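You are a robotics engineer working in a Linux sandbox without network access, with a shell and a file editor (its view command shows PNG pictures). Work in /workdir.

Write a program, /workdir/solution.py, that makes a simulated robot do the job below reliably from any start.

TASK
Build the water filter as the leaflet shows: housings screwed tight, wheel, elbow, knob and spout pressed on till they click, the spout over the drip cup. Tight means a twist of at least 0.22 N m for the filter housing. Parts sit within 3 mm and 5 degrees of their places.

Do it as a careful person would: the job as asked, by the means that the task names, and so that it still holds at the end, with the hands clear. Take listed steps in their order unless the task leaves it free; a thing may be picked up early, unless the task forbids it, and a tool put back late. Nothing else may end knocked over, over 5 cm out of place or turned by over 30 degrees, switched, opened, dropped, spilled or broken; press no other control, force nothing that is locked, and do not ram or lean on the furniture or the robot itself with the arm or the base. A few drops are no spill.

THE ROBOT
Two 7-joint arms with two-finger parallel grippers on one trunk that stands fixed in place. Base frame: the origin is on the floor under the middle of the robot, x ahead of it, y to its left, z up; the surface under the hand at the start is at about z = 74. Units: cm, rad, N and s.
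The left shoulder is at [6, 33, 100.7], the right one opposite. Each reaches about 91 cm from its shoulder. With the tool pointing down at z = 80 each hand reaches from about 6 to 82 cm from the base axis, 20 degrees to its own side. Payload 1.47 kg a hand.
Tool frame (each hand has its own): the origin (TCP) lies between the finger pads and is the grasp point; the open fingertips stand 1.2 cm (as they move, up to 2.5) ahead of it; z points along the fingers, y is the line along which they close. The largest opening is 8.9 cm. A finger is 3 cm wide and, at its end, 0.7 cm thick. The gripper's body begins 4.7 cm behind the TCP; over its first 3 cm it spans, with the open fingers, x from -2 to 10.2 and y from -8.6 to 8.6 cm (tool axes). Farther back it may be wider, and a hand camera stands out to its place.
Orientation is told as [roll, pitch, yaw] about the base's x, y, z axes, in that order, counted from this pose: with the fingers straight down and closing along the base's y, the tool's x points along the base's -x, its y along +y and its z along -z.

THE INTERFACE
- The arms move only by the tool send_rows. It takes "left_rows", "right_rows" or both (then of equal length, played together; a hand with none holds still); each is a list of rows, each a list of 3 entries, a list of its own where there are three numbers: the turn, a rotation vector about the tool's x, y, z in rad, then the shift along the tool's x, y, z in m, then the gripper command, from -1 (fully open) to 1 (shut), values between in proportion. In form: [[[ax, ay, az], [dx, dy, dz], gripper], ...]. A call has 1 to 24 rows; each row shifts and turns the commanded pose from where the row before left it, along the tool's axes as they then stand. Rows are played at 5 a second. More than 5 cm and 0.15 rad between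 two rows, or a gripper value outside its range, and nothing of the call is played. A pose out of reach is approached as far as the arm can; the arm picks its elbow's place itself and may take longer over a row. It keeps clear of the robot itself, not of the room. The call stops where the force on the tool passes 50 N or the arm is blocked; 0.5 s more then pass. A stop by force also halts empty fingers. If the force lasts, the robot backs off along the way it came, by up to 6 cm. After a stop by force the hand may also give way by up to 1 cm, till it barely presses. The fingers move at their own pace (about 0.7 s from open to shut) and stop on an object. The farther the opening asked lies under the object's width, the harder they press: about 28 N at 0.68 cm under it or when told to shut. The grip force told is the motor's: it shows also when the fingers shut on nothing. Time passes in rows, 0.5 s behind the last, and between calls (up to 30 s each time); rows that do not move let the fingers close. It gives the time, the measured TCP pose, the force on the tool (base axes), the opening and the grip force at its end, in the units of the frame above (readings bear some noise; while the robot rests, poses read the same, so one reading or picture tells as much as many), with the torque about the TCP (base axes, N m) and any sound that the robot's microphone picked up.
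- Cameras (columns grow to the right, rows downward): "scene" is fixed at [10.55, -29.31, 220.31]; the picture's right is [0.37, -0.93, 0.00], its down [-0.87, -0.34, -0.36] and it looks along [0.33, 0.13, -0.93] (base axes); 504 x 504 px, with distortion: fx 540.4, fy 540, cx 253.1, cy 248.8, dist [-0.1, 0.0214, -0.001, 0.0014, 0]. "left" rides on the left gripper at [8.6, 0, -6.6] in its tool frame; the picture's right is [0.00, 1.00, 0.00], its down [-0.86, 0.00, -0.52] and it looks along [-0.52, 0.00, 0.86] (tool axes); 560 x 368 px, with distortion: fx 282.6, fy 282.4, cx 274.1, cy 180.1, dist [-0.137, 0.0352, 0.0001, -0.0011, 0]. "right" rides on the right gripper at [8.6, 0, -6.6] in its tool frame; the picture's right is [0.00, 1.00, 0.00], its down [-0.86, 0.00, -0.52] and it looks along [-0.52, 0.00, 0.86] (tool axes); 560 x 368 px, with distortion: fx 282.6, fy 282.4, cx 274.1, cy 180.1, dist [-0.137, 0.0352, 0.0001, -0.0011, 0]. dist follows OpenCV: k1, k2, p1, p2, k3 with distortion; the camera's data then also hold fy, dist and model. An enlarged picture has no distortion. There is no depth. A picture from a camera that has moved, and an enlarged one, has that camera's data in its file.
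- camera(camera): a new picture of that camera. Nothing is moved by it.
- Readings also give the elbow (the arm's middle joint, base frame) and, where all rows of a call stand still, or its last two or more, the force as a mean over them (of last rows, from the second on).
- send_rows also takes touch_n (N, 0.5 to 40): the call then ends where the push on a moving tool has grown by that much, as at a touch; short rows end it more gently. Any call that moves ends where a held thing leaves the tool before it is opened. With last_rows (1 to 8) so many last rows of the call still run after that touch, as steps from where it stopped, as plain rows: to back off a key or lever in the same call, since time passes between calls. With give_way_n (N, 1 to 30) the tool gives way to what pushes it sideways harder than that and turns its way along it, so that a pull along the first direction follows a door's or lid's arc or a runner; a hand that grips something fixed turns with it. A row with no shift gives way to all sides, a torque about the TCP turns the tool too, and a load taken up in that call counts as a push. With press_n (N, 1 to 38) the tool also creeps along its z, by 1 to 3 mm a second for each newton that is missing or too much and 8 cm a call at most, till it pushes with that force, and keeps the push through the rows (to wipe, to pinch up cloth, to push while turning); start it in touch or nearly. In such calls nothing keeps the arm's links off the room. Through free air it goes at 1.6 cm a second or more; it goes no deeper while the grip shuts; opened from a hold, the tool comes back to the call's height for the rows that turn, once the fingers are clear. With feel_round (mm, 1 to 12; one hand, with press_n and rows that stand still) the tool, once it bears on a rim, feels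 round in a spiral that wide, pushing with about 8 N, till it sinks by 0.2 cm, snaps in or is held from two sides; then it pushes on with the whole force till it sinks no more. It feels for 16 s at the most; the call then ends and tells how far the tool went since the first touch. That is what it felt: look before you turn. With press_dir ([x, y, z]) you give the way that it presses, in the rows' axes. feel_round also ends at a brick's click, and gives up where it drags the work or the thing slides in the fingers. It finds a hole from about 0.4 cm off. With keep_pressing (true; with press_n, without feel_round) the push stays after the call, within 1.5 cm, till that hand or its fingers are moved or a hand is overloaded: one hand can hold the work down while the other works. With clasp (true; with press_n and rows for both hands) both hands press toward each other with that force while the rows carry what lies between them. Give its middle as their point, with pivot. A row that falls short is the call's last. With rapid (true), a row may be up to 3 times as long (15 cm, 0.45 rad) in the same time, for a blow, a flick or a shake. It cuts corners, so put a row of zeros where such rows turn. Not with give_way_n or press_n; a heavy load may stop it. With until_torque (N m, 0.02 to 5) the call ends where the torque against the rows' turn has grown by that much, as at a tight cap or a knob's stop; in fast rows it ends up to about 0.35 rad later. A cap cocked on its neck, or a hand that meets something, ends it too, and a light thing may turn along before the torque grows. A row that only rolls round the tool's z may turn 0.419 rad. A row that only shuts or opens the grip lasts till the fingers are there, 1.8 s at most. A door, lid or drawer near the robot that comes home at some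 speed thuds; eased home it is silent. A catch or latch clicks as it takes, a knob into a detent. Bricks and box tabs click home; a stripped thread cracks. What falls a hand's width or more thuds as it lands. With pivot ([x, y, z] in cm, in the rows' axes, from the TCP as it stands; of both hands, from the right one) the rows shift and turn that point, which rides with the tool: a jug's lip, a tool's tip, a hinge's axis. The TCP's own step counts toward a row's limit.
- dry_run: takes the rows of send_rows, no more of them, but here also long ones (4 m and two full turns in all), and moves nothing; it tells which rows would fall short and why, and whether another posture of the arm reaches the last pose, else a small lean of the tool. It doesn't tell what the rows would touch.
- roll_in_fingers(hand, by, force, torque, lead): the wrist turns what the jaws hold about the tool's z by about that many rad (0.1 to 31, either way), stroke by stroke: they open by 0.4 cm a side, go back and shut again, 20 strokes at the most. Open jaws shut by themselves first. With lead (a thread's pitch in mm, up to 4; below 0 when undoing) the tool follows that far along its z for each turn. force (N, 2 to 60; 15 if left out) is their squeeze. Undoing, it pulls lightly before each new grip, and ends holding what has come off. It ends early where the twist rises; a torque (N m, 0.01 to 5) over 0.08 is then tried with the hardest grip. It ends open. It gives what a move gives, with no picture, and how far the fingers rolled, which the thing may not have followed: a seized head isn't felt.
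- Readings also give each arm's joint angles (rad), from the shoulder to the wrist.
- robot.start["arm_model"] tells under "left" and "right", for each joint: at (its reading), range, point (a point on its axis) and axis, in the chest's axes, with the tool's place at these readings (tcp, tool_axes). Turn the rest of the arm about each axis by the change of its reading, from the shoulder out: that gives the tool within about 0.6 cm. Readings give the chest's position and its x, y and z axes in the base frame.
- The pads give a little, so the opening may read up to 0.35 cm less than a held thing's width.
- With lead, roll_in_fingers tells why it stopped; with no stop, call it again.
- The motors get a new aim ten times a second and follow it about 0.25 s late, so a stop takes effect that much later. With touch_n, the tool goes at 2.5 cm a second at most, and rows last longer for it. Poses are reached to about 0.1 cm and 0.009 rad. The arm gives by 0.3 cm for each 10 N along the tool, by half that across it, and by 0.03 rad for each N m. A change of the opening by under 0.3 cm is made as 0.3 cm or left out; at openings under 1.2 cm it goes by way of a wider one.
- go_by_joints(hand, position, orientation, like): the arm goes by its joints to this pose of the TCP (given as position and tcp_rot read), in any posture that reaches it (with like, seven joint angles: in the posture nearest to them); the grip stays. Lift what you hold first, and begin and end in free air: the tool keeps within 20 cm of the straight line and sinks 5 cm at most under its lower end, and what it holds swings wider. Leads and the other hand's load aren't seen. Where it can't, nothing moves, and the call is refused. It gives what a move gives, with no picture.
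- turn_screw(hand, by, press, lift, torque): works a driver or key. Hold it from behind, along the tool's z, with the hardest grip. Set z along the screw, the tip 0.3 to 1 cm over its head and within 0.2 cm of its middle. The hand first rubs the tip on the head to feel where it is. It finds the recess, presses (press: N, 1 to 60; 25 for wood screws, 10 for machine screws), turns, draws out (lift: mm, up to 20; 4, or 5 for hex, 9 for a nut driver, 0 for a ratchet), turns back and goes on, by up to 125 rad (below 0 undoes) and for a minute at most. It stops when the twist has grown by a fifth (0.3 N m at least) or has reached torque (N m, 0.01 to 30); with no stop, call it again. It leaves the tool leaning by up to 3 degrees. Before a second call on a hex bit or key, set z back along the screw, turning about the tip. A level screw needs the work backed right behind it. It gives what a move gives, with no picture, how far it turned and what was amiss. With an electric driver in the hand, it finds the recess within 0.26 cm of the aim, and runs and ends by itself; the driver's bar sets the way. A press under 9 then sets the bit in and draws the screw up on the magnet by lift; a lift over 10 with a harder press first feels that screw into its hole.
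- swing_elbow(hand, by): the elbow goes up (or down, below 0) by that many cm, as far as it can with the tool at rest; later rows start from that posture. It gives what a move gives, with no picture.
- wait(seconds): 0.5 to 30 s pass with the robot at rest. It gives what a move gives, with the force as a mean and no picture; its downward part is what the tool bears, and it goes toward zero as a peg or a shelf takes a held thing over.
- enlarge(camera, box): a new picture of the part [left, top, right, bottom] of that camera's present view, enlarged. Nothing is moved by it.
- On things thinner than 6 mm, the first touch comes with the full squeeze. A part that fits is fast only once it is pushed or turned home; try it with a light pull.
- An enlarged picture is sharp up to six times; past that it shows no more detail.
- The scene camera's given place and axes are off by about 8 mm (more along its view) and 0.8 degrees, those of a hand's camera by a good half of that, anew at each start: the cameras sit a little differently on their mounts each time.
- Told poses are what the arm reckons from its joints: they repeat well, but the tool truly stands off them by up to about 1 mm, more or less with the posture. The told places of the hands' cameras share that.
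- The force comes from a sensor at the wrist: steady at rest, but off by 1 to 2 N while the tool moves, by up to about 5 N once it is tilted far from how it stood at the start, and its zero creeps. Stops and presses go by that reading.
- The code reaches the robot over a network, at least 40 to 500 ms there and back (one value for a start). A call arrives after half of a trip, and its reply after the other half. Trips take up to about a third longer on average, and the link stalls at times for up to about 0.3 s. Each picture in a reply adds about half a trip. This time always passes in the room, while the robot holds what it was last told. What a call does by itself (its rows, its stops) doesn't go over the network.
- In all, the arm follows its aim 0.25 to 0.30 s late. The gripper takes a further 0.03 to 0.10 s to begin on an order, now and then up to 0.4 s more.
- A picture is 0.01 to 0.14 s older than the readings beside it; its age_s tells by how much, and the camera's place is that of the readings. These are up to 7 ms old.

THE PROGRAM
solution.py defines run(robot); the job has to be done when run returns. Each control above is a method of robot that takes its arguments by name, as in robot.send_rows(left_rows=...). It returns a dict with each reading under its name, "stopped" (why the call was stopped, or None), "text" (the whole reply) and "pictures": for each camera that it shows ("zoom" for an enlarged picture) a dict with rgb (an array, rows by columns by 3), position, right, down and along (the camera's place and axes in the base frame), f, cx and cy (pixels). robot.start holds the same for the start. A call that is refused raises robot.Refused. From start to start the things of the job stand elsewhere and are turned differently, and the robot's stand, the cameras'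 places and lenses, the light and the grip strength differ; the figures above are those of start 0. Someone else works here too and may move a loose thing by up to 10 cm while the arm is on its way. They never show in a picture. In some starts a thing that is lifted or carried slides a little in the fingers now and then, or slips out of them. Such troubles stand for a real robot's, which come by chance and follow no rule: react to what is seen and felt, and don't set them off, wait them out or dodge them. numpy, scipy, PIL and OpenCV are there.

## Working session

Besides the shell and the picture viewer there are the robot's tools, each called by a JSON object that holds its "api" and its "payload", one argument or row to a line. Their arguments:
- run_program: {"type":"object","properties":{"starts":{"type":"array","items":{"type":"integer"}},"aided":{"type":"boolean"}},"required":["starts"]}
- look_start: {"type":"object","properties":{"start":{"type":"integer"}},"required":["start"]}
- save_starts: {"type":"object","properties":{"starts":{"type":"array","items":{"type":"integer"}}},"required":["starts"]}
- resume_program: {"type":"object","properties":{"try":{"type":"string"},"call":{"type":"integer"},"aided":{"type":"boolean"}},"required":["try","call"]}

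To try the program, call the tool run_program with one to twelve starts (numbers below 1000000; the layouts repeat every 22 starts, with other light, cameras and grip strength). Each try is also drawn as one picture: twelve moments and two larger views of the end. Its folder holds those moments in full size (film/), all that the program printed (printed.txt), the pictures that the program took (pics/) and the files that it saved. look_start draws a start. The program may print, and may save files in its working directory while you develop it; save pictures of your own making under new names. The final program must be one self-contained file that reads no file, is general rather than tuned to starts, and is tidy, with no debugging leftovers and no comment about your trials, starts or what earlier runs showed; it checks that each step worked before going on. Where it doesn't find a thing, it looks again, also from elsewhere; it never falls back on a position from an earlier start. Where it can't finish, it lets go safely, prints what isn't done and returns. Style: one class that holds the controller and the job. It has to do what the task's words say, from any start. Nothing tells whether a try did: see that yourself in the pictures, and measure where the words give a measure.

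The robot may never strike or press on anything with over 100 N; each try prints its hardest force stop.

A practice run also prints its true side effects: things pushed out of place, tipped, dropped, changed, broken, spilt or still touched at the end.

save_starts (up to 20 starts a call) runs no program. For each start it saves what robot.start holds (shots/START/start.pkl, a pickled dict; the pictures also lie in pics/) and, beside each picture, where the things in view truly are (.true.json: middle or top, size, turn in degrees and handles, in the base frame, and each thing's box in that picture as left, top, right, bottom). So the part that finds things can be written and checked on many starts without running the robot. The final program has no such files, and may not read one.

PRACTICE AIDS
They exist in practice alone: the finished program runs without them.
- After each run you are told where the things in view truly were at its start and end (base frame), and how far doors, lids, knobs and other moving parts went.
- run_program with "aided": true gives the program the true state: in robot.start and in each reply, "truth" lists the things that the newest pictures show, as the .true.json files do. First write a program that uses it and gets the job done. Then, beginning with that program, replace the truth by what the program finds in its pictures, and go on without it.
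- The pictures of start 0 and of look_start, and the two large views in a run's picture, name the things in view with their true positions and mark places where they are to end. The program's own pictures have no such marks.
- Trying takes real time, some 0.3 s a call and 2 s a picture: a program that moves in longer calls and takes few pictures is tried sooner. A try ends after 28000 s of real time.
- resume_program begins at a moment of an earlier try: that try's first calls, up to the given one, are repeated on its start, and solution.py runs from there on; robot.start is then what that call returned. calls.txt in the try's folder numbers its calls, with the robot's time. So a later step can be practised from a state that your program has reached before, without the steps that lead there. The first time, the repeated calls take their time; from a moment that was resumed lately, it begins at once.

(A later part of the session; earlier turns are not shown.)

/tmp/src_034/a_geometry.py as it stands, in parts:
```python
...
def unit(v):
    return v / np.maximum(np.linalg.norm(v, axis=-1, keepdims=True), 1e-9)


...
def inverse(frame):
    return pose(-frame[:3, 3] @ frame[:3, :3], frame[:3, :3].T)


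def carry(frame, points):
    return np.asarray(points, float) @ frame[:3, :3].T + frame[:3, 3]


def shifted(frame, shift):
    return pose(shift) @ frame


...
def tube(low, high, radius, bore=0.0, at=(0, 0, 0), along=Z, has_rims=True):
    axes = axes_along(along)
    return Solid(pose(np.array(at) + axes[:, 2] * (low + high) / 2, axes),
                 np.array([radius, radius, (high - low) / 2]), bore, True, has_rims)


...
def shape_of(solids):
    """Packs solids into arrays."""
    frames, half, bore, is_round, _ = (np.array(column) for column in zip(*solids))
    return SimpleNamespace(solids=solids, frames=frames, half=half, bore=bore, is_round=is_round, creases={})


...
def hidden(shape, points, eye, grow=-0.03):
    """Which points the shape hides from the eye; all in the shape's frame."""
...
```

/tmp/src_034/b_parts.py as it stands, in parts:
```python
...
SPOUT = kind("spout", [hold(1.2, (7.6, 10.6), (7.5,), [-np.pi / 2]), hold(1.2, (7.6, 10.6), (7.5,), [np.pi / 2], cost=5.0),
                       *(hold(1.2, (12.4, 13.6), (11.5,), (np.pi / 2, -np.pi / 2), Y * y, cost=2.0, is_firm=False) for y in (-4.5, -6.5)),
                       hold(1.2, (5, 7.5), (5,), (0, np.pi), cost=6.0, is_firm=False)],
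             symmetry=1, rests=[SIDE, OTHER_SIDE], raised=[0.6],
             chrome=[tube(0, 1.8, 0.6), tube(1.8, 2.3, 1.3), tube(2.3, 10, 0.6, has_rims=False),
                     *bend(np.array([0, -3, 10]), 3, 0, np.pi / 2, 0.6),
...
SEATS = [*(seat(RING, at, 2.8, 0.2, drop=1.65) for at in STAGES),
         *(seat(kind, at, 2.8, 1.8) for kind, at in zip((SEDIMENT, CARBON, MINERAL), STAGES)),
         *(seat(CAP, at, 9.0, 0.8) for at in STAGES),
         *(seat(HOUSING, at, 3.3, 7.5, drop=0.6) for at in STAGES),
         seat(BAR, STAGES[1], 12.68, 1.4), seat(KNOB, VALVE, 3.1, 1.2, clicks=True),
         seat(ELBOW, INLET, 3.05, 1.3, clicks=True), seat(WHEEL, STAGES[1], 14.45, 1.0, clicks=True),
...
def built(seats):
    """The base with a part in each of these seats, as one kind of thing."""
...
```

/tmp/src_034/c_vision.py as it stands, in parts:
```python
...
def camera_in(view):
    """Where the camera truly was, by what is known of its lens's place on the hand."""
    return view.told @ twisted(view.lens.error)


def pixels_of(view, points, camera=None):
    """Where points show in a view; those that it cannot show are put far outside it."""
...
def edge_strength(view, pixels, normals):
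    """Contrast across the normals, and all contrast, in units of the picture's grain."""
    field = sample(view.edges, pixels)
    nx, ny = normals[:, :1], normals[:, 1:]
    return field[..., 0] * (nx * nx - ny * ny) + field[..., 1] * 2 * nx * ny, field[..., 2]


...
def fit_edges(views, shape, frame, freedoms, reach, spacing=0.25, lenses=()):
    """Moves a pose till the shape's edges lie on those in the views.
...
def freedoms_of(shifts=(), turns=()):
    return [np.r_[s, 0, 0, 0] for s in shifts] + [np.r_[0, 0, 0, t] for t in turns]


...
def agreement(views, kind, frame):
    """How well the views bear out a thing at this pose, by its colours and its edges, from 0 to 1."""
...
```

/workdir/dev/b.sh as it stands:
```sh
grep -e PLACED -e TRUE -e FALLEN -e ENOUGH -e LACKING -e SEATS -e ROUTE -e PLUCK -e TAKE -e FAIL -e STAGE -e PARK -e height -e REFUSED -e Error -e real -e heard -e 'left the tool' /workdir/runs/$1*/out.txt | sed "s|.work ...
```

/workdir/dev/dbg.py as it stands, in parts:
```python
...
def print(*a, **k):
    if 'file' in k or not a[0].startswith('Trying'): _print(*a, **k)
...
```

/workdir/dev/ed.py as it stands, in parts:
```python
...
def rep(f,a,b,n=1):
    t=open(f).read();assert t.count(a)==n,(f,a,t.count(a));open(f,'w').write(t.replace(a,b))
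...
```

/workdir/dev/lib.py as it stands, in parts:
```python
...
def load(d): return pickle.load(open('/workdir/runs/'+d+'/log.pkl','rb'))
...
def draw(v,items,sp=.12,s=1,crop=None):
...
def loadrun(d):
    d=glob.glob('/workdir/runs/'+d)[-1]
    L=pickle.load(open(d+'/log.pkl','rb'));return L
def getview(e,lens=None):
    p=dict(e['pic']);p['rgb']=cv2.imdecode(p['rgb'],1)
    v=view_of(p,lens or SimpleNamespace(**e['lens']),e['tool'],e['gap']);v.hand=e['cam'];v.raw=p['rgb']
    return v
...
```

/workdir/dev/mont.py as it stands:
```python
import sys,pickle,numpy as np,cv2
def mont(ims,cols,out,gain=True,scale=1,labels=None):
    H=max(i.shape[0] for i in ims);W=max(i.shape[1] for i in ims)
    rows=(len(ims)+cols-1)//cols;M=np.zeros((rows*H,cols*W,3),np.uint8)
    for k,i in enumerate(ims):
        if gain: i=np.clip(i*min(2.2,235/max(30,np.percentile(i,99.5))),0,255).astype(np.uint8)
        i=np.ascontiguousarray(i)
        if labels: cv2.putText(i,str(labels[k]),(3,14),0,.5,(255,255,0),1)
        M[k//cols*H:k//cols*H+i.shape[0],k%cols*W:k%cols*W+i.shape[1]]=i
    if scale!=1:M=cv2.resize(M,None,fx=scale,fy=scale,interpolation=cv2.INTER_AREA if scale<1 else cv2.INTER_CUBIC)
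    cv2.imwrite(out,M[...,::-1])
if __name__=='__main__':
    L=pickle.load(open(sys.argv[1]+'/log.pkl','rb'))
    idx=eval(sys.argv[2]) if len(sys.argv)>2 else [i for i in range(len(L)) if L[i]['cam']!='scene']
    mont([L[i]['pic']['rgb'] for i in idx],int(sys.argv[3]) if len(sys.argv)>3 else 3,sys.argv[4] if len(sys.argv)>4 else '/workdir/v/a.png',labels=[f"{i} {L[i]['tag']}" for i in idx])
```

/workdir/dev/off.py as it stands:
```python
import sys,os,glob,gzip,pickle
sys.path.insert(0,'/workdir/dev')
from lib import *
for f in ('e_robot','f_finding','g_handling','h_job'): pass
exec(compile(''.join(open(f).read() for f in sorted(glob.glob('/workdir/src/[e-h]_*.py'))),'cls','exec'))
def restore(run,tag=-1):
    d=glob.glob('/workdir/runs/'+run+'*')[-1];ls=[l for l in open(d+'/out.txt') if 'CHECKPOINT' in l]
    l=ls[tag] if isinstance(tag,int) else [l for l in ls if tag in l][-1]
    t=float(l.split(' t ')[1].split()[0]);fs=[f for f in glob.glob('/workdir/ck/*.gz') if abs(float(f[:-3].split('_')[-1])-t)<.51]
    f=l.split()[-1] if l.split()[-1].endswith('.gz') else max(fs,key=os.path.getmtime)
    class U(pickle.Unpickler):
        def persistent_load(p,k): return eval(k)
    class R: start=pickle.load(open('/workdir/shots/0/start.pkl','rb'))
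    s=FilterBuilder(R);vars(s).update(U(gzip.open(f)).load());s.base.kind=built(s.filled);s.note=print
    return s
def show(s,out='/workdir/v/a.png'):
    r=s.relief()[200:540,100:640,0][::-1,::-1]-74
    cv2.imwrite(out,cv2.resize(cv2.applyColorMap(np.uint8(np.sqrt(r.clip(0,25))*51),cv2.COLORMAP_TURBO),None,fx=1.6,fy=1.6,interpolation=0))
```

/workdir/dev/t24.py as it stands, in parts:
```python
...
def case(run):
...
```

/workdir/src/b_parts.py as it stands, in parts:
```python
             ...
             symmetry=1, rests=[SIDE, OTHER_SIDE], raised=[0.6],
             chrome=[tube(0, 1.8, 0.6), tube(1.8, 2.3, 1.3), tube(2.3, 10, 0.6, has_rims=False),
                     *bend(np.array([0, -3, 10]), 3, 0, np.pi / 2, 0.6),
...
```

View /workdir/v/a.png

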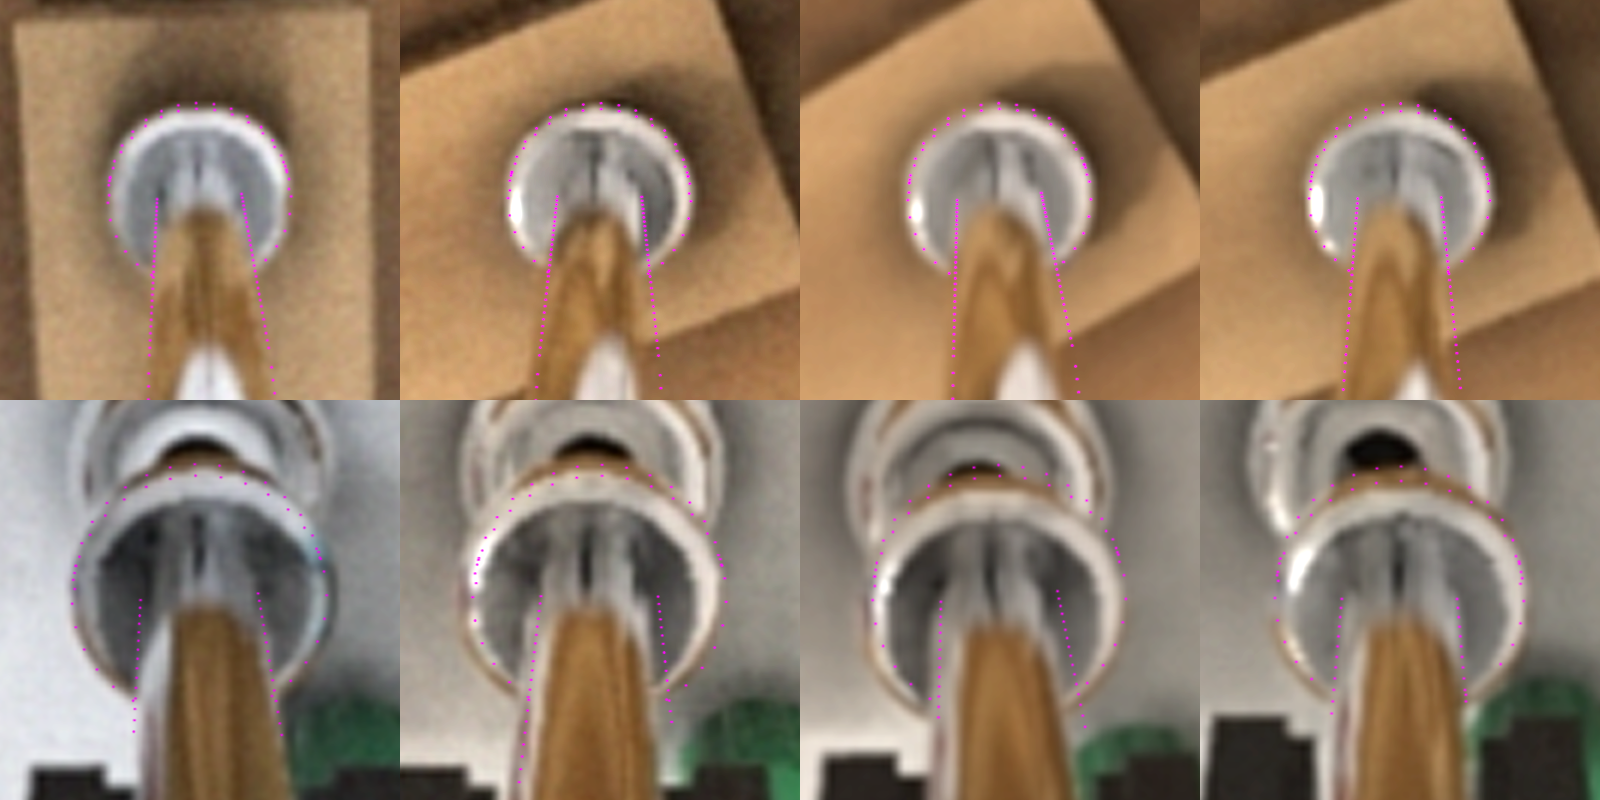

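```bash
cd /workdir/dev; cat lib.py | head -60; cat > t25.py <<'E'
from off import *
import re
cases=[]
for d in sorted(glob.glob('/workdir/runs/03[1-4]_start*')):
    ls=open(d+'/out.txt').read().split('\n')
    if not any('SEATED spout' == l.strip() for l in ls): continue
    k=max(i for i,l in enumerate(ls) if 'PLACED spout [' in l)
    pic=[int(l.split()[2]) for l in ls[:k] if re.match(r'\d+ pic',l)][-1]
    L=loadrun(os.path.basename(d))['pics']
    v=getview(L[pic]);B=[f for n,f in L[pic]['things'] if n=='base'][0]
    kind_=built(SEATS[:-1]);v.blockers=[]
    B=fit_edges([v],kind_.shape,B,freedoms_of([.2*X,.2*Y],[Z*.004]),.2,.25)[0]
    cases.append((d,v,B@SEATS[-1].frame));print(d,ls[k])
pickle.dump(cases,open('/tmp/seated.pkl','wb'))
ims=[]
for d,v,g in cases[:8]:
    im=draw(v,[(SPOUT.shape,g)],.25,6);c=(pixels_of(v,carry(g,Z*2.3))+.5)*6
    ims.append(cv2.getRectSubPix(im,(400,400),tuple(map(float,c))))
mont(ims,4,'/workdir/v/a.png')
E
python t25.py
```

```text
import glob,pickle,sys
for f in sorted(glob.glob('/workdir/src/[a-d]_*.py')): exec(compile(open(f).read(),f,'exec'))
from mont import mont
np.set_printoptions(precision=3,suppress=True,linewidth=150)
def load(d): return pickle.load(open('/workdir/runs/'+d+'/log.pkl','rb'))
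def mkview(e):
    tool=pose(*e['pose']);v=view_of(e['pic'],tool);v.blockers=[(shape_of(fingers(e['r'][e['cam']+'_finger_gap'])),tool,.5)];v.raw=e['pic']['rgb'];v.tag=e['tag'];return v
def draw(v,items,sp=.12,s=1,crop=None):
    im=cv2.resize(v.raw if hasattr(v,'raw') else v.rgb.astype(np.uint8),None,fx=s,fy=s,interpolation=cv2.INTER_CUBIC)
    im=np.clip(im*min(2.2,235/max(30,np.percentile(im,99.5))),0,255).astype(np.uint8);allp=[]
    for sh,T in items:
        p=visible_edges(v,sh,T,sp)[1];allp.append(p)
        for u in (p+.5)*s-.5: cv2.circle(im,tuple(int(round(a*16)) for a in u),10,(255,0,255),-1,cv2.LINE_AA,4)
    if crop:
        p=np.vstack(allp)
        if len(p):
            c=((p.min(0)+p.max(0))/2+.5)*s;im=cv2.getRectSubPix(im,crop,tuple(map(float,c)))
        else: im=im[:crop[1],:crop[0]]
    return im
def tri(vs,uv):
    A=np.zeros((3,3));b=np.zeros(3)
    for v,u in zip(vs,uv):
        K=np.array([[v.focal[0],0,v.middle[0]],[0,v.focal[1],v.middle[1]],[0,0,1]])
        n=cv2.undistortPoints(np.array(u,float).reshape(1,1,2),K,np.array(v.dist)).ravel();d=unit(camera_in(v)[:3,:3]@np.r_[n,1]);M=np.eye(3)-np.outer(d,d);A+=M;b+=M@camera_in(v)[:3,3]
    return np.linalg.solve(A,b)
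def onz(v,u,z):
    K=np.array([[v.focal[0],0,v.middle[0]],[0,v.focal[1],v.middle[1]],[0,0,1]])
    n=cv2.undistortPoints(np.array(u,float).reshape(-1,1,2),K,np.array(v.dist)).reshape(-1,2);d=np.c_[n,np.ones(len(n))]@camera_in(v)[:3,:3].T;c=camera_in(v)[:3,3];return c+d*(z-c[2])/d[:,2:]
import time
def loadrun(d):
    d=glob.glob('/workdir/runs/'+d)[-1]
    L=pickle.load(open(d+'/log.pkl','rb'));return L
def getview(e,lens=None):
    p=dict(e['pic']);p['rgb']=cv2.imdecode(p['rgb'],1)
    v=view_of(p,lens or SimpleNamespace(**e['lens']),e['tool'],e['gap']);v.hand=e['cam'];v.raw=p['rgb']
    return v
def survey(n,cal=True):
    L=loadrun('01[12]_start%d'%n);ls={}
    for h in HANDS:
        e=[e for e in L['pics'] if e['cam']==h][3];ls[h]=lens_of({**e['pic'],'rgb':cv2.imdecode(e['pic']['rgb'],1)},e['tool'])
        if cal:ls[h].error=pickle.load(open('/workdir/dev/cal.pkl','rb'))[n,h]
    return L,[getview(e,ls[e['cam']]) for e in L['pics']],ls
KINDS=[BASE,RING,SEDIMENT,CARBON,MINERAL,CAP,HOUSING,BAR,KNOB,WHEEL,ELBOW,COLLAR,CUP,GRID,SPOUT]
def kind_named(n): return [k for k in KINDS if k.name in n][-1] if 'collar' not in n else COLLAR
def truthpose(t):
    k=kind_named(t['name']);c=np.array(t['centre']);y=np.radians(t['yaw'])
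    if k is BASE:return k,yawed((*c[:2],TABLE),y)@pose((0,3.55,0))
    s=k.shape.skin;mid=(s.min(0)+s.max(0))/2
    if t['tilt']>45:return k,yawed(c,y)@pose(axes=turn(-Y*np.pi/2))@pose(-mid)
    return k,yawed(c,y)@pose(-mid)
/workdir/runs/031_start23     PLACED spout [13.23  1.94  2.81] tilt 0.7 yaw 2.3 0.72
/workdir/runs/031_start25     PLACED spout [13.85  1.99  2.98] tilt 1.1 yaw -0.2 0.73
/workdir/runs/033_start38     PLACED spout [13.59  2.    2.96] tilt 0.1 yaw -0.1 0.77
/workdir/runs/034_start22     PLACED spout [13.78  1.95  2.81] tilt 1.0 yaw -1.3 0.65
/workdir/runs/034_start24     PLACED spout [13.52  1.45  2.27] tilt 2.8 yaw 0.4 0.78
/workdir/runs/034_start28     PLACED spout [13.62  1.96  2.43] tilt 0.3 yaw 1.1 0.74
/workdir/runs/034_start40     PLACED spout [13.64  2.03  2.88] tilt 0.1 yaw -0.5 0.68
/workdir/runs/034_start41     PLACED spout [13.54  1.39  2.21] tilt 2.9 yaw 0.8 0.76
```

View /workdir/v/a.png

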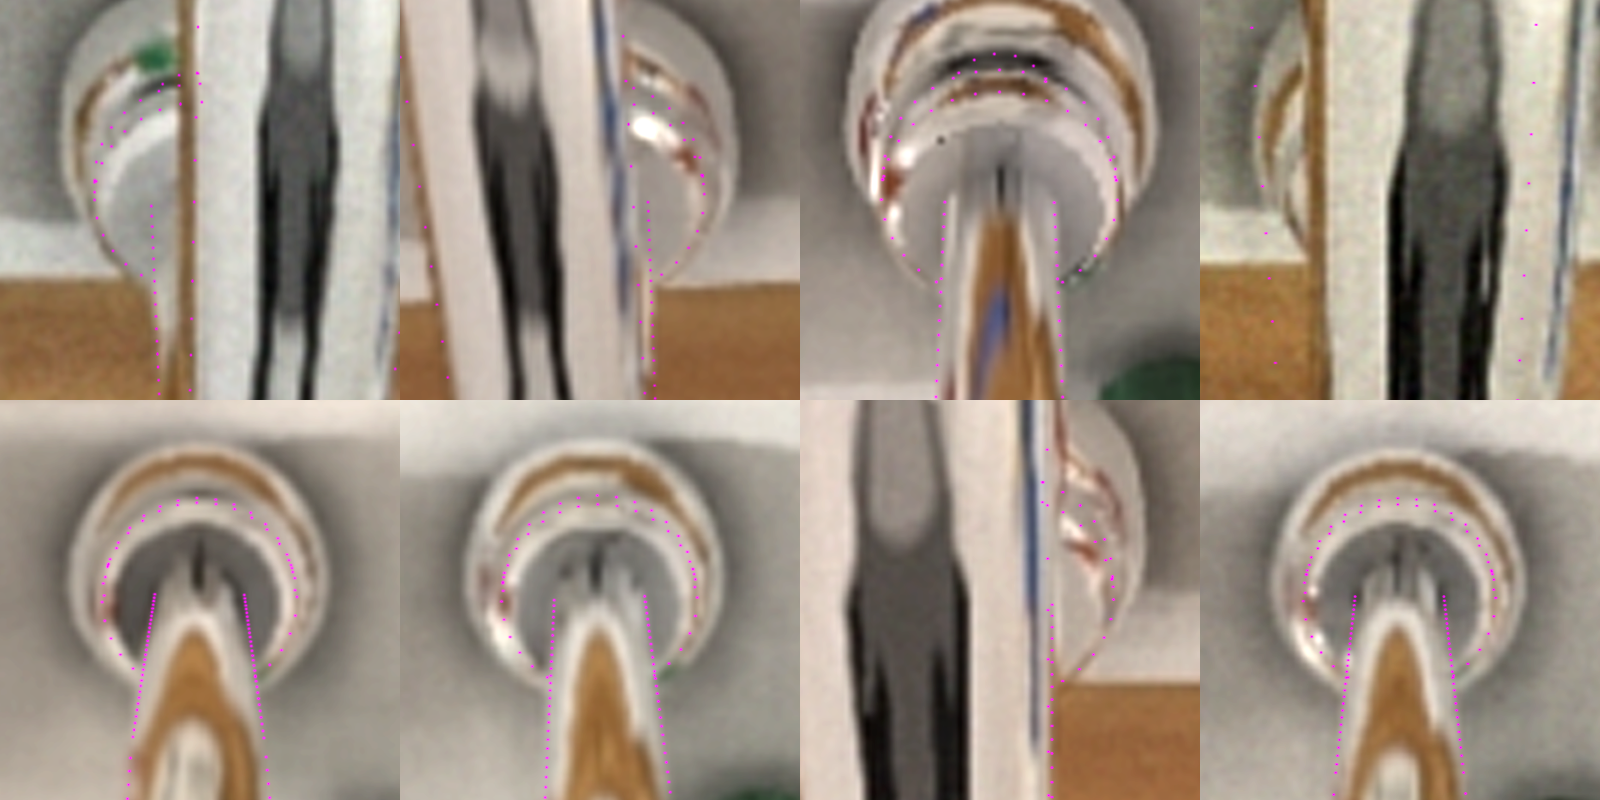

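```bash
cd /workdir/dev; cat > t26.py <<'E'
from off import *
cases=pickle.load(open('/tmp/seated.pkl','rb'))
a=np.linspace(0,2*np.pi,90,False)
rs=np.arange(.9,1.45,.03);zs=np.arange(1.7,2.7,.06)
tot=np.zeros((len(rs),len(zs)))
for d,v,g in cases:
    eye=carry(inverse(g),camera_in(v)[:3,3]);M=np.zeros_like(tot)
    for i,r in enumerate(rs):
        for j,z in enumerate(zs):
            p=np.c_[r*np.cos(a),r*np.sin(a),z+0*a];t=np.c_[-np.sin(a),np.cos(a),0*a]
            ok=~hidden(shape_of(SPOUT.shape.solids[2:]),p,eye,.1)
            if ok.sum()<10: continue
            px=pixels_of(v,carry(g,p[ok]));n=unit(pixels_of(v,carry(g,p[ok]+.01*t[ok]))-px)[:,::-1]*[1,-1]
            M[i,j]=np.sqrt(edge_strength(v,px,n)[0].clip(0)).mean()
    i,j=np.unravel_index(M.argmax(),M.shape);print(d[-10:],rs[i].round(2),zs[j].round(2),M.max().round(1),M.mean().round(1))
    if M.max():tot+=M/M.max()
np.set_printoptions(precision=1,linewidth=200)
print('    ',zs.round(2))
for r,row in zip(rs,tot):print(round(r,2),row)
E
python t26.py
```

```text
31_start23 1.35 2.54 1.1 0.8
31_start25 1.08 1.7 1.3 0.7
33_start38 1.32 2.42 1.6 1.1
34_start22 0.9 1.7 0.0 0.0
34_start24 1.08 2.66 3.0 1.7
34_start28 1.05 2.66 2.0 1.3
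34_start40 1.2 2.0 1.2 0.6
34_start41 1.05 2.48 2.4 1.4
     [1.7 1.8 1.8 1.9 1.9 2.  2.1 2.1 2.2 2.2 2.3 2.4 2.4 2.5 2.5 2.6 2.7]
0.9 [4.2 4.  4.  3.9 3.8 3.8 3.9 3.9 3.8 3.8 3.6 3.5 3.3 3.1 2.9 2.8 2.7]
0.93 [4.5 4.3 4.3 4.2 4.2 4.2 4.2 4.2 4.2 4.1 4.1 3.9 3.8 3.6 3.4 3.3 3.1]
0.96 [4.8 4.6 4.6 4.4 4.5 4.4 4.5 4.5 4.5 4.5 4.5 4.5 4.3 4.1 4.  3.8 3.7]
0.99 [4.9 4.8 4.7 4.6 4.5 4.5 4.5 4.5 4.6 4.7 4.7 4.7 4.7 4.7 4.6 4.5 4.3]
1.02 [4.9 4.9 4.9 4.8 4.7 4.7 4.5 4.6 4.6 4.8 4.8 4.9 5.  5.  5.  4.9 4.8]
1.05 [4.9 4.9 4.9 4.8 4.8 4.7 4.6 4.6 4.6 4.6 4.8 4.9 5.1 5.2 5.2 5.2 5.1]
1.08 [4.8 4.9 4.9 4.9 4.8 4.7 4.7 4.6 4.6 4.5 4.6 4.8 5.  5.1 5.2 5.2 5.2]
1.11 [4.7 4.8 4.8 4.9 4.9 4.8 4.8 4.7 4.6 4.6 4.5 4.6 4.7 4.9 5.  5.1 5.1]
1.14 [4.6 4.6 4.8 4.7 4.8 4.8 4.8 4.7 4.5 4.5 4.3 4.3 4.3 4.4 4.5 4.6 4.7]
1.17 [4.4 4.5 4.6 4.6 4.7 4.8 4.7 4.6 4.5 4.4 4.2 4.1 4.  3.9 4.  4.1 4.3]
1.2 [4.3 4.3 4.4 4.5 4.5 4.6 4.6 4.7 4.6 4.4 4.2 4.  3.8 3.7 3.7 3.8 4. ]
1.23 [4.1 4.1 4.2 4.3 4.4 4.5 4.6 4.6 4.6 4.5 4.3 4.1 4.  3.8 3.7 3.7 3.7]
1.26 [4.  4.  4.1 4.2 4.2 4.4 4.5 4.5 4.5 4.5 4.4 4.4 4.2 4.  3.9 3.8 3.6]
1.29 [3.9 4.  4.  4.  4.  4.1 4.2 4.2 4.3 4.4 4.4 4.4 4.3 4.2 4.1 3.9 3.8]
1.32 [3.8 3.8 3.8 3.8 3.8 3.8 3.9 3.9 4.  4.2 4.3 4.4 4.5 4.4 4.3 4.1 3.9]
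1.35 [3.7 3.7 3.6 3.6 3.6 3.5 3.5 3.6 3.8 3.9 4.1 4.3 4.4 4.4 4.3 4.2 4. ]
1.38 [3.7 3.6 3.5 3.4 3.4 3.3 3.3 3.4 3.5 3.6 3.7 3.9 4.1 4.2 4.2 4.2 4.1]
1.41 [3.8 3.6 3.4 3.3 3.3 3.2 3.2 3.2 3.3 3.3 3.5 3.6 3.7 3.9 4.  4.  4. ]
1.44 [3.8 3.7 3.5 3.4 3.3 3.3 3.3 3.3 3.3 3.3 3.3 3.4 3.5 3.7 3.8 3.9 4. ]
```

```bash
cd /workdir/dev; cat ed.py; python - <<'E'
from ed import *
rep(B,"tube(1.8, 2.3, 1.3), tube(2.3, 10, 0.6, has_rims=False),","tube(1.8, 2.3, 1.3), tube(2.3, 2.55, 1.06), tube(2.55, 10, 0.6, has_rims=False),")
E
cat > t27.py <<'E'
from t24 import *
np.set_printoptions(precision=2)
for run in ('031_start23','031_start25','033_start38','034_start22','034_start40','034_start27','034_start41','034_start24','034_start28'):
    L,pics,tool,f=case(run)
    f0=[f for n,f in L[pics[0]]['things'] if n=='spout'][0];v=getview(L[pics[0]]);v.blockers=[]
    f1=fit_edges([v],SPOUT.shape,f0,freedoms_of([.4*X,.4*Y],[Z*.4/3.85/3]),.4,.2)[0]
    ih=inverse(tool)@f1;print(run,'pick',(f1-f0)[:3,3],round(agreement([v],SPOUT,f1),2),'ih y',ih[1,3].round(2),ih[:3,3]);ih[1,3]=0 if abs(ih[1,3])<1 else ih[1,3]
    for i in pics[1:3]:
        v=getview(L[i]);v.blockers=[];g=v.tool@ih;x,y,z=v.tool[:3,:3].T;out=[]
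        for play, sunk in ((1, 0), (6, 0), (4, 0.6)):
            freedoms = freedoms_of([0.3 * x, 0.03 * y, 0.06 * play * Z], [0.015 * play * y, 0.01 * play * x, 0.01 * play * z])
            frame = fit_edges([v], SPOUT.shape, shifted(g, -sunk * Z), freedoms, 0.2 + 0.1 * play, 0.12)[0]
            out+=[(frame-g)[:3,3]@v.tool[:3,:3],round(agreement([v], SPOUT, frame) - 0.04 * (play > 1) - 0.05 * sunk,2),'|']
        print('   ',*out)
E
python t27.py
```

```text
import os
os.chdir('/workdir/src')
A,B,C,D,E,F,G,H=sorted(f for f in os.listdir('.') if f.endswith('.py'))
def rep(f,a,b,n=1):
    t=open(f).read();assert t.count(a)==n,(f,a,t.count(a));open(f,'w').write(t.replace(a,b))
def span(f,a,b,new):
    t=open(f).read();assert t.count(a)==1,(f,a,t.count(a));i=t.index(a);j=t.index(b,i) if b else len(t);open(f,'w').write(t[:i]+new+t[j:])
031_start23 pick [-0.02 -0.26  0.  ] 0.72 ih y 0.11 [ 2.67  0.11 11.54]
    [-0.08 -0.07  0.  ] 0.28 | [-0.14 -0.2   0.05] 0.61 | [ 0.24 -0.21  0.54] 0.68 |
    [ 0.04 -0.03 -0.  ] 0.3 | [-0.18 -0.25  0.06] 0.52 | [ 0.2  -0.26  0.55] 0.74 |
031_start25 pick [-0.04 -0.02  0.  ] 0.83 ih y -0.01 [ 2.63 -0.01 11.45]
    [-0.02  0.07  0.  ] 0.38 | [-0.22 -0.18  0.18] 0.52 | [-0.24  0.08  0.49] 0.45 |
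    [-0.06  0.04  0.01] 0.41 | [-0.4  -0.27  0.1 ] 0.59 | [-0.12  0.02  0.5 ] 0.5 |
033_start38 pick [ 0.17 -0.13  0.  ] 0.78 ih y -0.1 [ 2.18 -0.1  10.04]
    [ 0.21  0.04 -0.03] 0.56 | [ 0.35  0.02 -0.26] 0.54 | [0.06 0.06 0.36] 0.48 |
    [ 0.25 -0.   -0.08] 0.61 | [ 0.34  0.   -0.26] 0.57 | [0.14 0.03 0.3 ] 0.52 |
034_start22 pick [-0.06 -0.28  0.  ] 0.66 ih y 0.08 [ 1.54  0.08 10.28]
    [-0.01 -0.01 -0.  ] 0.05 | [ 0.15 -0.41 -0.06] 0.12 | [ 0.09 -0.2   0.6 ] 0.43 |
    [-0.02 -0.01  0.  ] 0.16 | [ 0.18 -0.35 -0.07] 0.09 | [ 0.14 -0.14  0.58] 0.45 |
034_start40 pick [-0.14 -0.2   0.  ] 0.75 ih y 0.05 [ 2.16  0.05 10.08]
    [0.04 0.01 0.  ] 0.44 | [-0.06  0.11 -0.03] 0.4 | [-0.33  0.07  0.49] 0.32 |
    [-0.02 -0.02 -0.01] 0.45 | [-0.13  0.06 -0.09] 0.44 | [-0.35  0.06  0.44] 0.34 |
034_start27 pick [-0.   -0.16  0.  ] 0.69 ih y -0.02 [-1.48 -0.02 10.27]
    [ 0.07  0.01 -0.  ] 0.75 | [ 0.09  0.01 -0.03] 0.71 | [-0.22  0.01  0.47] 0.69 |
    [0.12 0.04 0.  ] 0.7 | [ 0.15  0.02 -0.01] 0.67 | [-0.19  0.06  0.51] 0.62 |
034_start41 pick [-0.21 -0.04  0.  ] 0.73 ih y 0.12 [-1.46  0.12 10.32]
    [ 0.04  0.01 -0.01] 0.78 | [ 0.06  0.02 -0.01] 0.74 | [-0.22  0.02  0.48] 0.71 |
    [ 0.03  0.03 -0.  ] 0.73 | [ 0.06  0.02 -0.02] 0.68 | [-0.24  0.04  0.49] 0.66 |
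034_start24 pick [-0.08  0.    0.  ] 0.78 ih y 0.04 [-1.48  0.04 10.35]
    [-0.16 -0.01  0.  ] 0.81 | [-0.2   0.02  0.03] 0.76 | [-0.46  0.02  0.51] 0.72 |
    [-0.15 -0.    0.  ] 0.75 | [-0.19  0.03  0.02] 0.71 | [-0.49  0.05  0.54] 0.69 |
034_start28 pick [-0.07  0.    0.  ] 0.76 ih y -0.02 [-2.14 -0.02 10.1 ]
    [-0.09  0.01  0.  ] 0.78 | [-0.16  0.01  0.04] 0.74 | [-0.47  0.02  0.52] 0.71 |
    [ 0.35 -0.03  0.01] 0.63 | [ 0.43 -0.04  0.03] 0.6 | [ 0.03 -0.01  0.57] 0.59 |
```

```bash
cd /workdir; sed -n 94,267p src/d_planning.py; sed -n 282,326p src/d_planning.py
```

```text
def relief_of(ground, things):
    """The height of all that stands on each cell of the table, widened by each of the margins."""
    heights = ground.copy()
    for thing in things:
        points = carry(thing.frame, thing.kind.shape.skin)
        np.maximum.at(heights, cells_of(points), points[:, 2].astype(np.float32))
    sizes = 2 * np.round(MARGINS / FLOOR_CELL - 0.15).astype(int) + 1
    return np.dstack([cv2.dilate(heights, cv2.getStructuringElement(cv2.MORPH_ELLIPSE, (n, n))) for n in sizes])


def crowding(relief, points, costs=(BLOCKED, 3.0, 1.0, 0.3), above=0.05):
    """For each set of points, the cost of the margins that it does not keep."""
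    return (relief[cells_of(points)] + above > points[..., 2:]).any(-2) @ np.array(costs)


def postures_for(arm, relief, tools, nearby=()):
    """The best posture for each tool pose, and its cost.

    nearby holds lists of poses which the arm must also reach from there, by rows.
    """
    swivels = np.array([0.0, -0.6, 0.6])
    count = len(tools)
    tools, swivel = np.tile(tools, (len(swivels), 1, 1)), np.repeat(swivels, count)
    joints, reached = solve_joints(arm, tools, first_guess(arm, tools), swivel, 18)
    costs = np.where(reached, 0.4 * np.abs(swivel), BLOCKED)
    for others in (None, *nearby):
        live = np.flatnonzero(costs < BLOCKED)
        if not len(live):
            break
        there = joints[live]
        if others is not None:
            there, reached = solve_joints(arm, others[live % count], there, rounds=6)
            costs[live] += BLOCKED * (~reached | (np.abs(there - joints[live]).max(1) > 0.9))
        strain = 4 * (np.abs(there[:, 3] - 1.7) - 0.95).clip(0) + 2 * (np.abs(there[:, 6]) - 2.6).clip(0)
        costs[live] += (crowding(relief, arm_points(arm, there), (BLOCKED, BLOCKED, 6, 2), 1.0) + strain) / (1 + len(nearby))
    best = costs.reshape(-1, count).argmin(0) * count + np.arange(count)
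    return joints[best], np.where(costs[best] < BLOCKED / 4, costs[best], BLOCKED)


def reach_along(arm, relief, joints, tools, gap):
    """Through how many of a close row of tool poses the arm can go from a posture, and leave upward."""
    for count, tool in enumerate(tools):
        joints, reached = solve_joints(arm, np.array([tool, raised(tool, HOVER)]), joints, rounds=6)
        if (not reached.all() or crowding(relief, arm_points(arm, joints), (1, 1, 0, 0), 1.0).any()
                or crowding(relief, carry(tool, hand_points(gap)), (1, 1, 0, 0))):
            return count
    return len(tools)


def parked(joints):
    """A folded posture in front of the arm's own shoulder."""
    return np.array([-0.1, -0.8, 0.0, 2.55, 0.0, 1.4, np.clip(joints[6], -2.6, 2.6)])


def ways_out(arm, joints):
    """Postures through which a move can leave or reach this one: higher, and nearer the shoulder."""
    tool, home = tools_at(arm, [joints, parked(joints)])
    inward = (home - tool)[:3, 3] * [1, 1, 0]
    tools = np.array([shifted(tool, Z * up + inward * share)
                      for up, share in ((6, 0), (14, 0), (6, 0.15), (14, 0.15), (22, 0.15), (14, 0.4), (24, 0.4))])
    postures, reached = solve_joints(arm, tools, joints, rounds=8)
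    return [joints, *postures[reached], parked(joints)]


def effort(first, second):
    return np.linalg.norm((second - first) * LEVERS, axis=-1)


def best_route(arm, relief, start, goal, carried):
    """The clearest and shortest list of postures from start to goal, after its cost."""
    @cache
    def cost_of(first, second):
        first, second = np.array(first), np.array(second)
        length = effort(first, second)
        steps = np.linspace(first, second, int(length / 2.5) + 2)[1:]
        hand = crowding(relief, spread(tools_at(arm, steps), carried), (BLOCKED, 60, 25, 10), 1.5)
        links = crowding(relief, arm_points(arm, steps), (BLOCKED, 200, 25, 5), 2.0)
        return (length > 0) * (length + 8 + hand.sum() + links.sum())

    routes = [(start, a, b, goal) for a in ways_out(arm, start) for b in ways_out(arm, goal)]
    best = np.inf, None
    for length, index in sorted((effort(np.array(r[:-1]), np.array(r[1:])).sum(), i) for i, r in enumerate(routes)):
        if length > best[0]:
            break
        route = routes[index]
        cost = sum(cost_of(tuple(a), tuple(b)) for a, b in zip(route, route[1:]))
        if cost < best[0]:
            best = cost, route
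    return best


# ---------------------------------------------------------------- choosing grasps

HOVER = 7.0


def way_up(tools):
    """The steepest way by which open jaws can leave what stands between them."""
    return unit(Z - tools[..., :3, 1] * tools[..., 2:3, 1])


def raised(tools, rise):
    tools = tools.copy()
    tools[..., :3, 3] += rise * way_up(tools)
    return tools


def lifts_off(thing, tool, gap):
    """Whether jaws this wide open can rise from round a thing; only a bent one may be in their way."""
    return thing.kind.symmetry > 1 or all(
        clears(thing.kind.shape, inverse(thing.frame) @ raised(tool, rise), gap) for rise in (1.5, 3.5, 5.5))


def within_reach(arm, tools):
    """A quick test that rules out most tool poses that the arm cannot take."""
    wrists = tools[..., :3, 3] - 22 * tools[..., :3, 2]
    return ((np.abs(tools[..., 2, 1]) < 0.6) & (tools[..., 2, 2] < 0.1) & (arm.side * tools[..., 1, 3] > -CROSSING)
            & (np.linalg.norm(wrists - arm.shoulder, axis=-1) < 73))


def reach_for(arm, relief, frames, grasps, plays, rise):
    """For each grasp, the best of the frames to use it at: its cost, its index and the posture above it.

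    The jaws are to have room when open by each of the plays; by a third one only if that can be.
    """
    tools = np.array([frames @ grasp.tool for grasp in grasps])
    costs = BLOCKED * ~within_reach(arm, tools) + 1.5 * (1 + tools[..., 2, 2]) + 3 * np.abs(tools[..., 2, 1])
    for grasp, row, there in zip(grasps, costs, tools):
        for play, worst in zip(plays, (BLOCKED, BLOCKED, 3.0)):
            live, fingers_at = row < BLOCKED, hand_points(min(grasp.width + play, WIDEST))[:-len(BODY_POINTS)]
            row[live] += crowding(relief, spread(there[live], fingers_at), (worst, 0.8, 0.3, 0.1))
        row += crowding(relief, spread(raised(there, 1.5), LINE_OF_SIGHT), (2.5, 0, 0, 0))
        for share in (0, 0.4, 1):
            live = (row < BLOCKED) & ((share == 0) | (np.abs(there[:, 2, 1]) > 0.1))
            row[live] += crowding(relief, spread(raised(there[live], share * rise), BODY_POINTS), (0, BLOCKED, 3, 0.7), 0.5)
    live, joints = costs < BLOCKED, np.zeros((*costs.shape, 7))
    if live.any():
        joints[live], strain = postures_for(arm, relief, raised(tools[live], rise), [tools[live]])
        costs[live] += strain
    best = costs.argmin(1)
    return costs.min(1), best, joints[np.arange(len(grasps)), best]


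def cheapest(moves):
    return min(filter(None, moves), key=lambda move: move.cost, default=None)


def best_move(arms, thing, here, goals=None, there=None, rise=HOVER, choice=None):
    """The best way for one hand to take a thing and, with goals, bring it to one of them; or None.

    here and there are the reliefs that hold at both ends; choice lists other grasps than those of its kind.
    """
    frames, moves = thing.frame @ thing.kind.twins, []
    for hand, arm in arms.items():
        grasps = [grasp for grasp in choice or thing.kind.grasps if all(
            within_reach(arm, ends @ grasp.tool).any() for ends in (frames, goals) if ends is not None)]
        for batch in (grasps[first:first + 8] for first in range(0, len(grasps), 8)):
            if moves and min(move.cost for move in moves) < batch[0].cost + 2:
                break
            costs, starts, postures = reach_for(arm, here, frames, batch, (0, 1.0, 2.4), HOVER)
            costs[[cost < BLOCKED and not lifts_off(thing, thing.frame @ grasp.tool, grasp.width + 1)
                   for cost, grasp in zip(costs, batch)]] = BLOCKED
            live, ends = np.flatnonzero(costs < BLOCKED), np.zeros(len(batch), int)
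            if len(live) and goals is not None:
                leaving, ends[live], _ = reach_for(arm, there, goals, [batch[index] for index in live], (0, 0.7), rise)
                costs[live] += leaving
            moves += [SimpleNamespace(cost=cost + grasp.cost, thing=thing, hand=hand, grasp=grasp, frame=frames[start],
                                      joints=joints, goal=None if goals is None else goals[end])
                      for cost, grasp, start, joints, end in zip(costs, batch, starts, postures, ends) if cost < BLOCKED]
    return cheapest(moves)




def ground_of(views, things, room):
    """The heights of the table and of all on it that is not of the kit."""
    wood, hidden_cells = bare_table(views, things)
    explained = wood | hidden_cells | footprints(things, 1.0) | (cv2.dilate(room, square(2)) > 0)
    unknown = cv2.morphologyEx(np.uint8(~explained), cv2.MORPH_OPEN, square(2.5))
    heights = np.maximum(room, 11 * unknown * (MAP[..., 0] > 34))
    heights[footprints(things, 0.8)] = 0
    rings = [thing.frame[:2, 3] for thing in things if thing.kind is RING and thing.frame[2, 3] > TABLE + 1]
    if len(rings) > 1:
        first, last = max(product(rings, rings), key=lambda pair: np.linalg.norm(pair[0] - pair[1]))
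        along, across = np.moveaxis((MAP - (first + last) / 2) @ turn(Z * heading(last - first))[:2, :2], -1, 0)
        heights[(np.abs(along) < np.linalg.norm(last - first) / 2 + 4) & (np.abs(across) < 1.9)] = 1.2
    return TABLE + on_floor(heights)


def on_floor(heights):
    """A map of heights, spread over the finer cells of the floor."""
    return heights[map_cells(FLOOR_LOW + FLOOR_CELL * (np.moveaxis(np.indices(FLOOR_SIZE), 0, -1) + 0.5))]


def free_places(relief, kind, rest, count):
    """For a few spots on the table, the handiest first: the poses there in which a thing leaves room for the fingers."""
    free = relief[..., 0] < TABLE + 0.1
    free[:cells_of(np.array([TABLE_FRONT, 0]))[0]] = False
    room = FLOOR_CELL * cv2.distanceTransform(np.uint8(free), cv2.DIST_L2, 3)
    frames = turns_of(24) @ shifted(rest, -carry(rest, kind.middle) * (1, 1, 0))
    spots = np.array([(x, y, TABLE) for x in np.arange(34.0, 84) for y in np.arange(-44.0, 44)])
    spare = np.array([room[cells_of(spots[:, None] + points)].min(1) for points in spread(frames, kind.shape.skin[:60])]).T
    costs = np.linalg.norm((spots[:, :2] - (44, 0)) * (1, 0.7), axis=1) / 6 + 1.5 * (5 - spare.max(1)).clip(0)
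    costs[spare.max(1) < 1.8] = np.inf
    places = []
    while len(places) < count and costs.min() < np.inf:
        best = costs.argmin()
        roomy = pose(spots[best]) @ frames[spare[best] > min(spare[best].max() - 0.7, 4)]
        rolls = turns_of(2 if kind.symmetry > 2 and not is_round(kind, rest) else 1)
        places.append(np.vstack([roomy @ roll for roll in rolls]))
        costs[np.linalg.norm(spots - spots[best], axis=1) < 6] = np.inf
    return places


def goals_at(base, seat):
    """The poses in which the fingers may leave a part at its seat."""
    return shifted(base.frame @ seat.frames, Z * seat.drop)
```

```bash
cd /workdir; sh dev/b.sh 034_start39 170 | awk '/PARK/{f=1} f' | head -70; ls runs/034_start39
```

```text
 PARK 50.2 10
 TAKE spout right cost 2.4 lean 15 w 1.2 [73.9 -47.8 74.6]
 PARK 19.8 3
 TAKE spout right cost 3.1 lean 15 w 1.2 [74.11 -48.17 74.64]
 TAKE wheel right cost 5.8 lean 15 w 3.2 [80.74 -43.01 74. ]
 height [0.06 0.03 0.14]
614 send r {'press_n': 22} p [65.55 -6.35 92.39] F [-8.1 -4.2 21.3] M [-0.07 0.22 0.1 ] g 3.2 23.5 heard: snap heard: snap
 PLACED wheel [-2.47 0.64 14.27] tilt 0.2 yaw 0.0 0.83
 TAKE spout collar right cost 2.3 lean 15 w 3.54 [36.99 -13.63 74. ]
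 height [0.04 -0. -0.06]
 PLACED spout collar [13.67 2.01 2.9 ] tilt 0.6 yaw -165.0 0.69
 TRUE [13.6 2.05 3.8 ] z [2.8 4.7] tilt 0 yaw 285.0
 TAKE drip cup right cost 0.1 lean 0 w 5.82 [46.23 -9.01 74. ]
 height [0.03 0.03 -0.03]
 PLACED drip cup [13.56 -8.36 0.73] tilt 0.2 yaw -105.0 0.79
 TRUE [13.6 -8.35 1.9 ] z [0.8 3. ] tilt 0 yaw 122.0
 TAKE drip grid right cost 0.7 lean 0 w 5.1 [53.96 -43.67 74. ]
 height [0. -0.04 0.01]
 PLACED drip grid [13.56 -8.4 1.1 ] tilt 0.6 yaw -120.0 0.9
 TRUE [13.6 -8.45 2.5 ] z [1.2 3.8] tilt 0 yaw 326.0
 TAKE spout right cost 12.1 lean 30 w 1.2 [74.11 -48.17 74.63]
 height [0.11 -0.05 1.33]
 height -2.9798679508812285
 FAILURE the spout is not where it should be
 FALLEN spout [62.66 -26.39 76.5 ] tilt 107.0 0.58 flat False reach 3
 TRUE ([66.9, -22.0, 82.4], 0) ([66.8, -22.1, 80.3], 2) ([66.8, -22.0, 77.8], 0)
 FAILURE no hand can get at the spout
 FALLEN spout [62.51 -27.07 76.76] tilt 121.0 0.75 flat False reach 3
 TRUE ([66.9, -22.0, 82.4], 0) ([66.8, -22.1, 80.3], 2) ([66.8, -22.0, 77.8], 0)
 TAKE spout right cost 18.3 lean 31 w 1.2 [67.71 -20.65 81.15]
719 send r {'touch_n': 15} p [65.95 -27.65 83.84] F [0. 0.1 0.2] M [-0.05 0.04 0.04] g 0.0 20.2 stopped in row 3 (right hand): the held thing left the tool
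 FAILURE the spout did not come up
 FALLEN spout [64.18 -27.28 76.56] tilt 117.0 0.73 flat False reach 14
 TRUE ([66.9, -22.0, 82.4], 0) ([66.8, -22.1, 80.3], 2) ([66.8, -22.0, 77.8], 0)
 FALLEN spout [64.16 -27.26 76.69] tilt 119.0 0.71 flat False reach 3
 TRUE ([66.9, -22.0, 82.4], 0) ([66.8, -22.1, 80.3], 2) ([66.8, -22.0, 77.8], 0)
 TAKE spout right cost 18.3 lean 29 w 1.2 [69.66 -20.84 80.61]
REFUSED go_by_joints go_by_joints was refused (it found no way there; nothing moved)
 height [0. 0.07 2.08]
749 send r {'press_n': 8, 'feel_round': 3} p [65.76 -23.45 84.98] F [1. -0.3 0. ] M [-0.01 0.05 0.18] g 0.0 19.4 the right tool went since the first touch: [0.13, 0.21, -
 height 1.5078154849690861
 FAILURE the spout did not come up
 FALLEN spout [74.3 -19.35 76.11] tilt 110.0 0.7 flat False reach 14
 TRUE ([66.9, -22.0, 82.4], 0) ([66.8, -22.1, 80.3], 2) ([66.8, -22.0, 77.8], 0)
 FALLEN spout [74.19 -19.41 76.3 ] tilt 110.0 0.72 flat False reach 3
 TRUE ([66.9, -22.0, 82.4], 0) ([66.8, -22.1, 80.3], 2) ([66.8, -22.0, 77.8], 0)
 FAILURE no hand can get at the spout
 ENOUGH
 real 1190 s, cpu 213 s, sim 1724 s
calls.txt
film
film.png
log.pkl
out.txt
pics
printed.txt
solution.py
```

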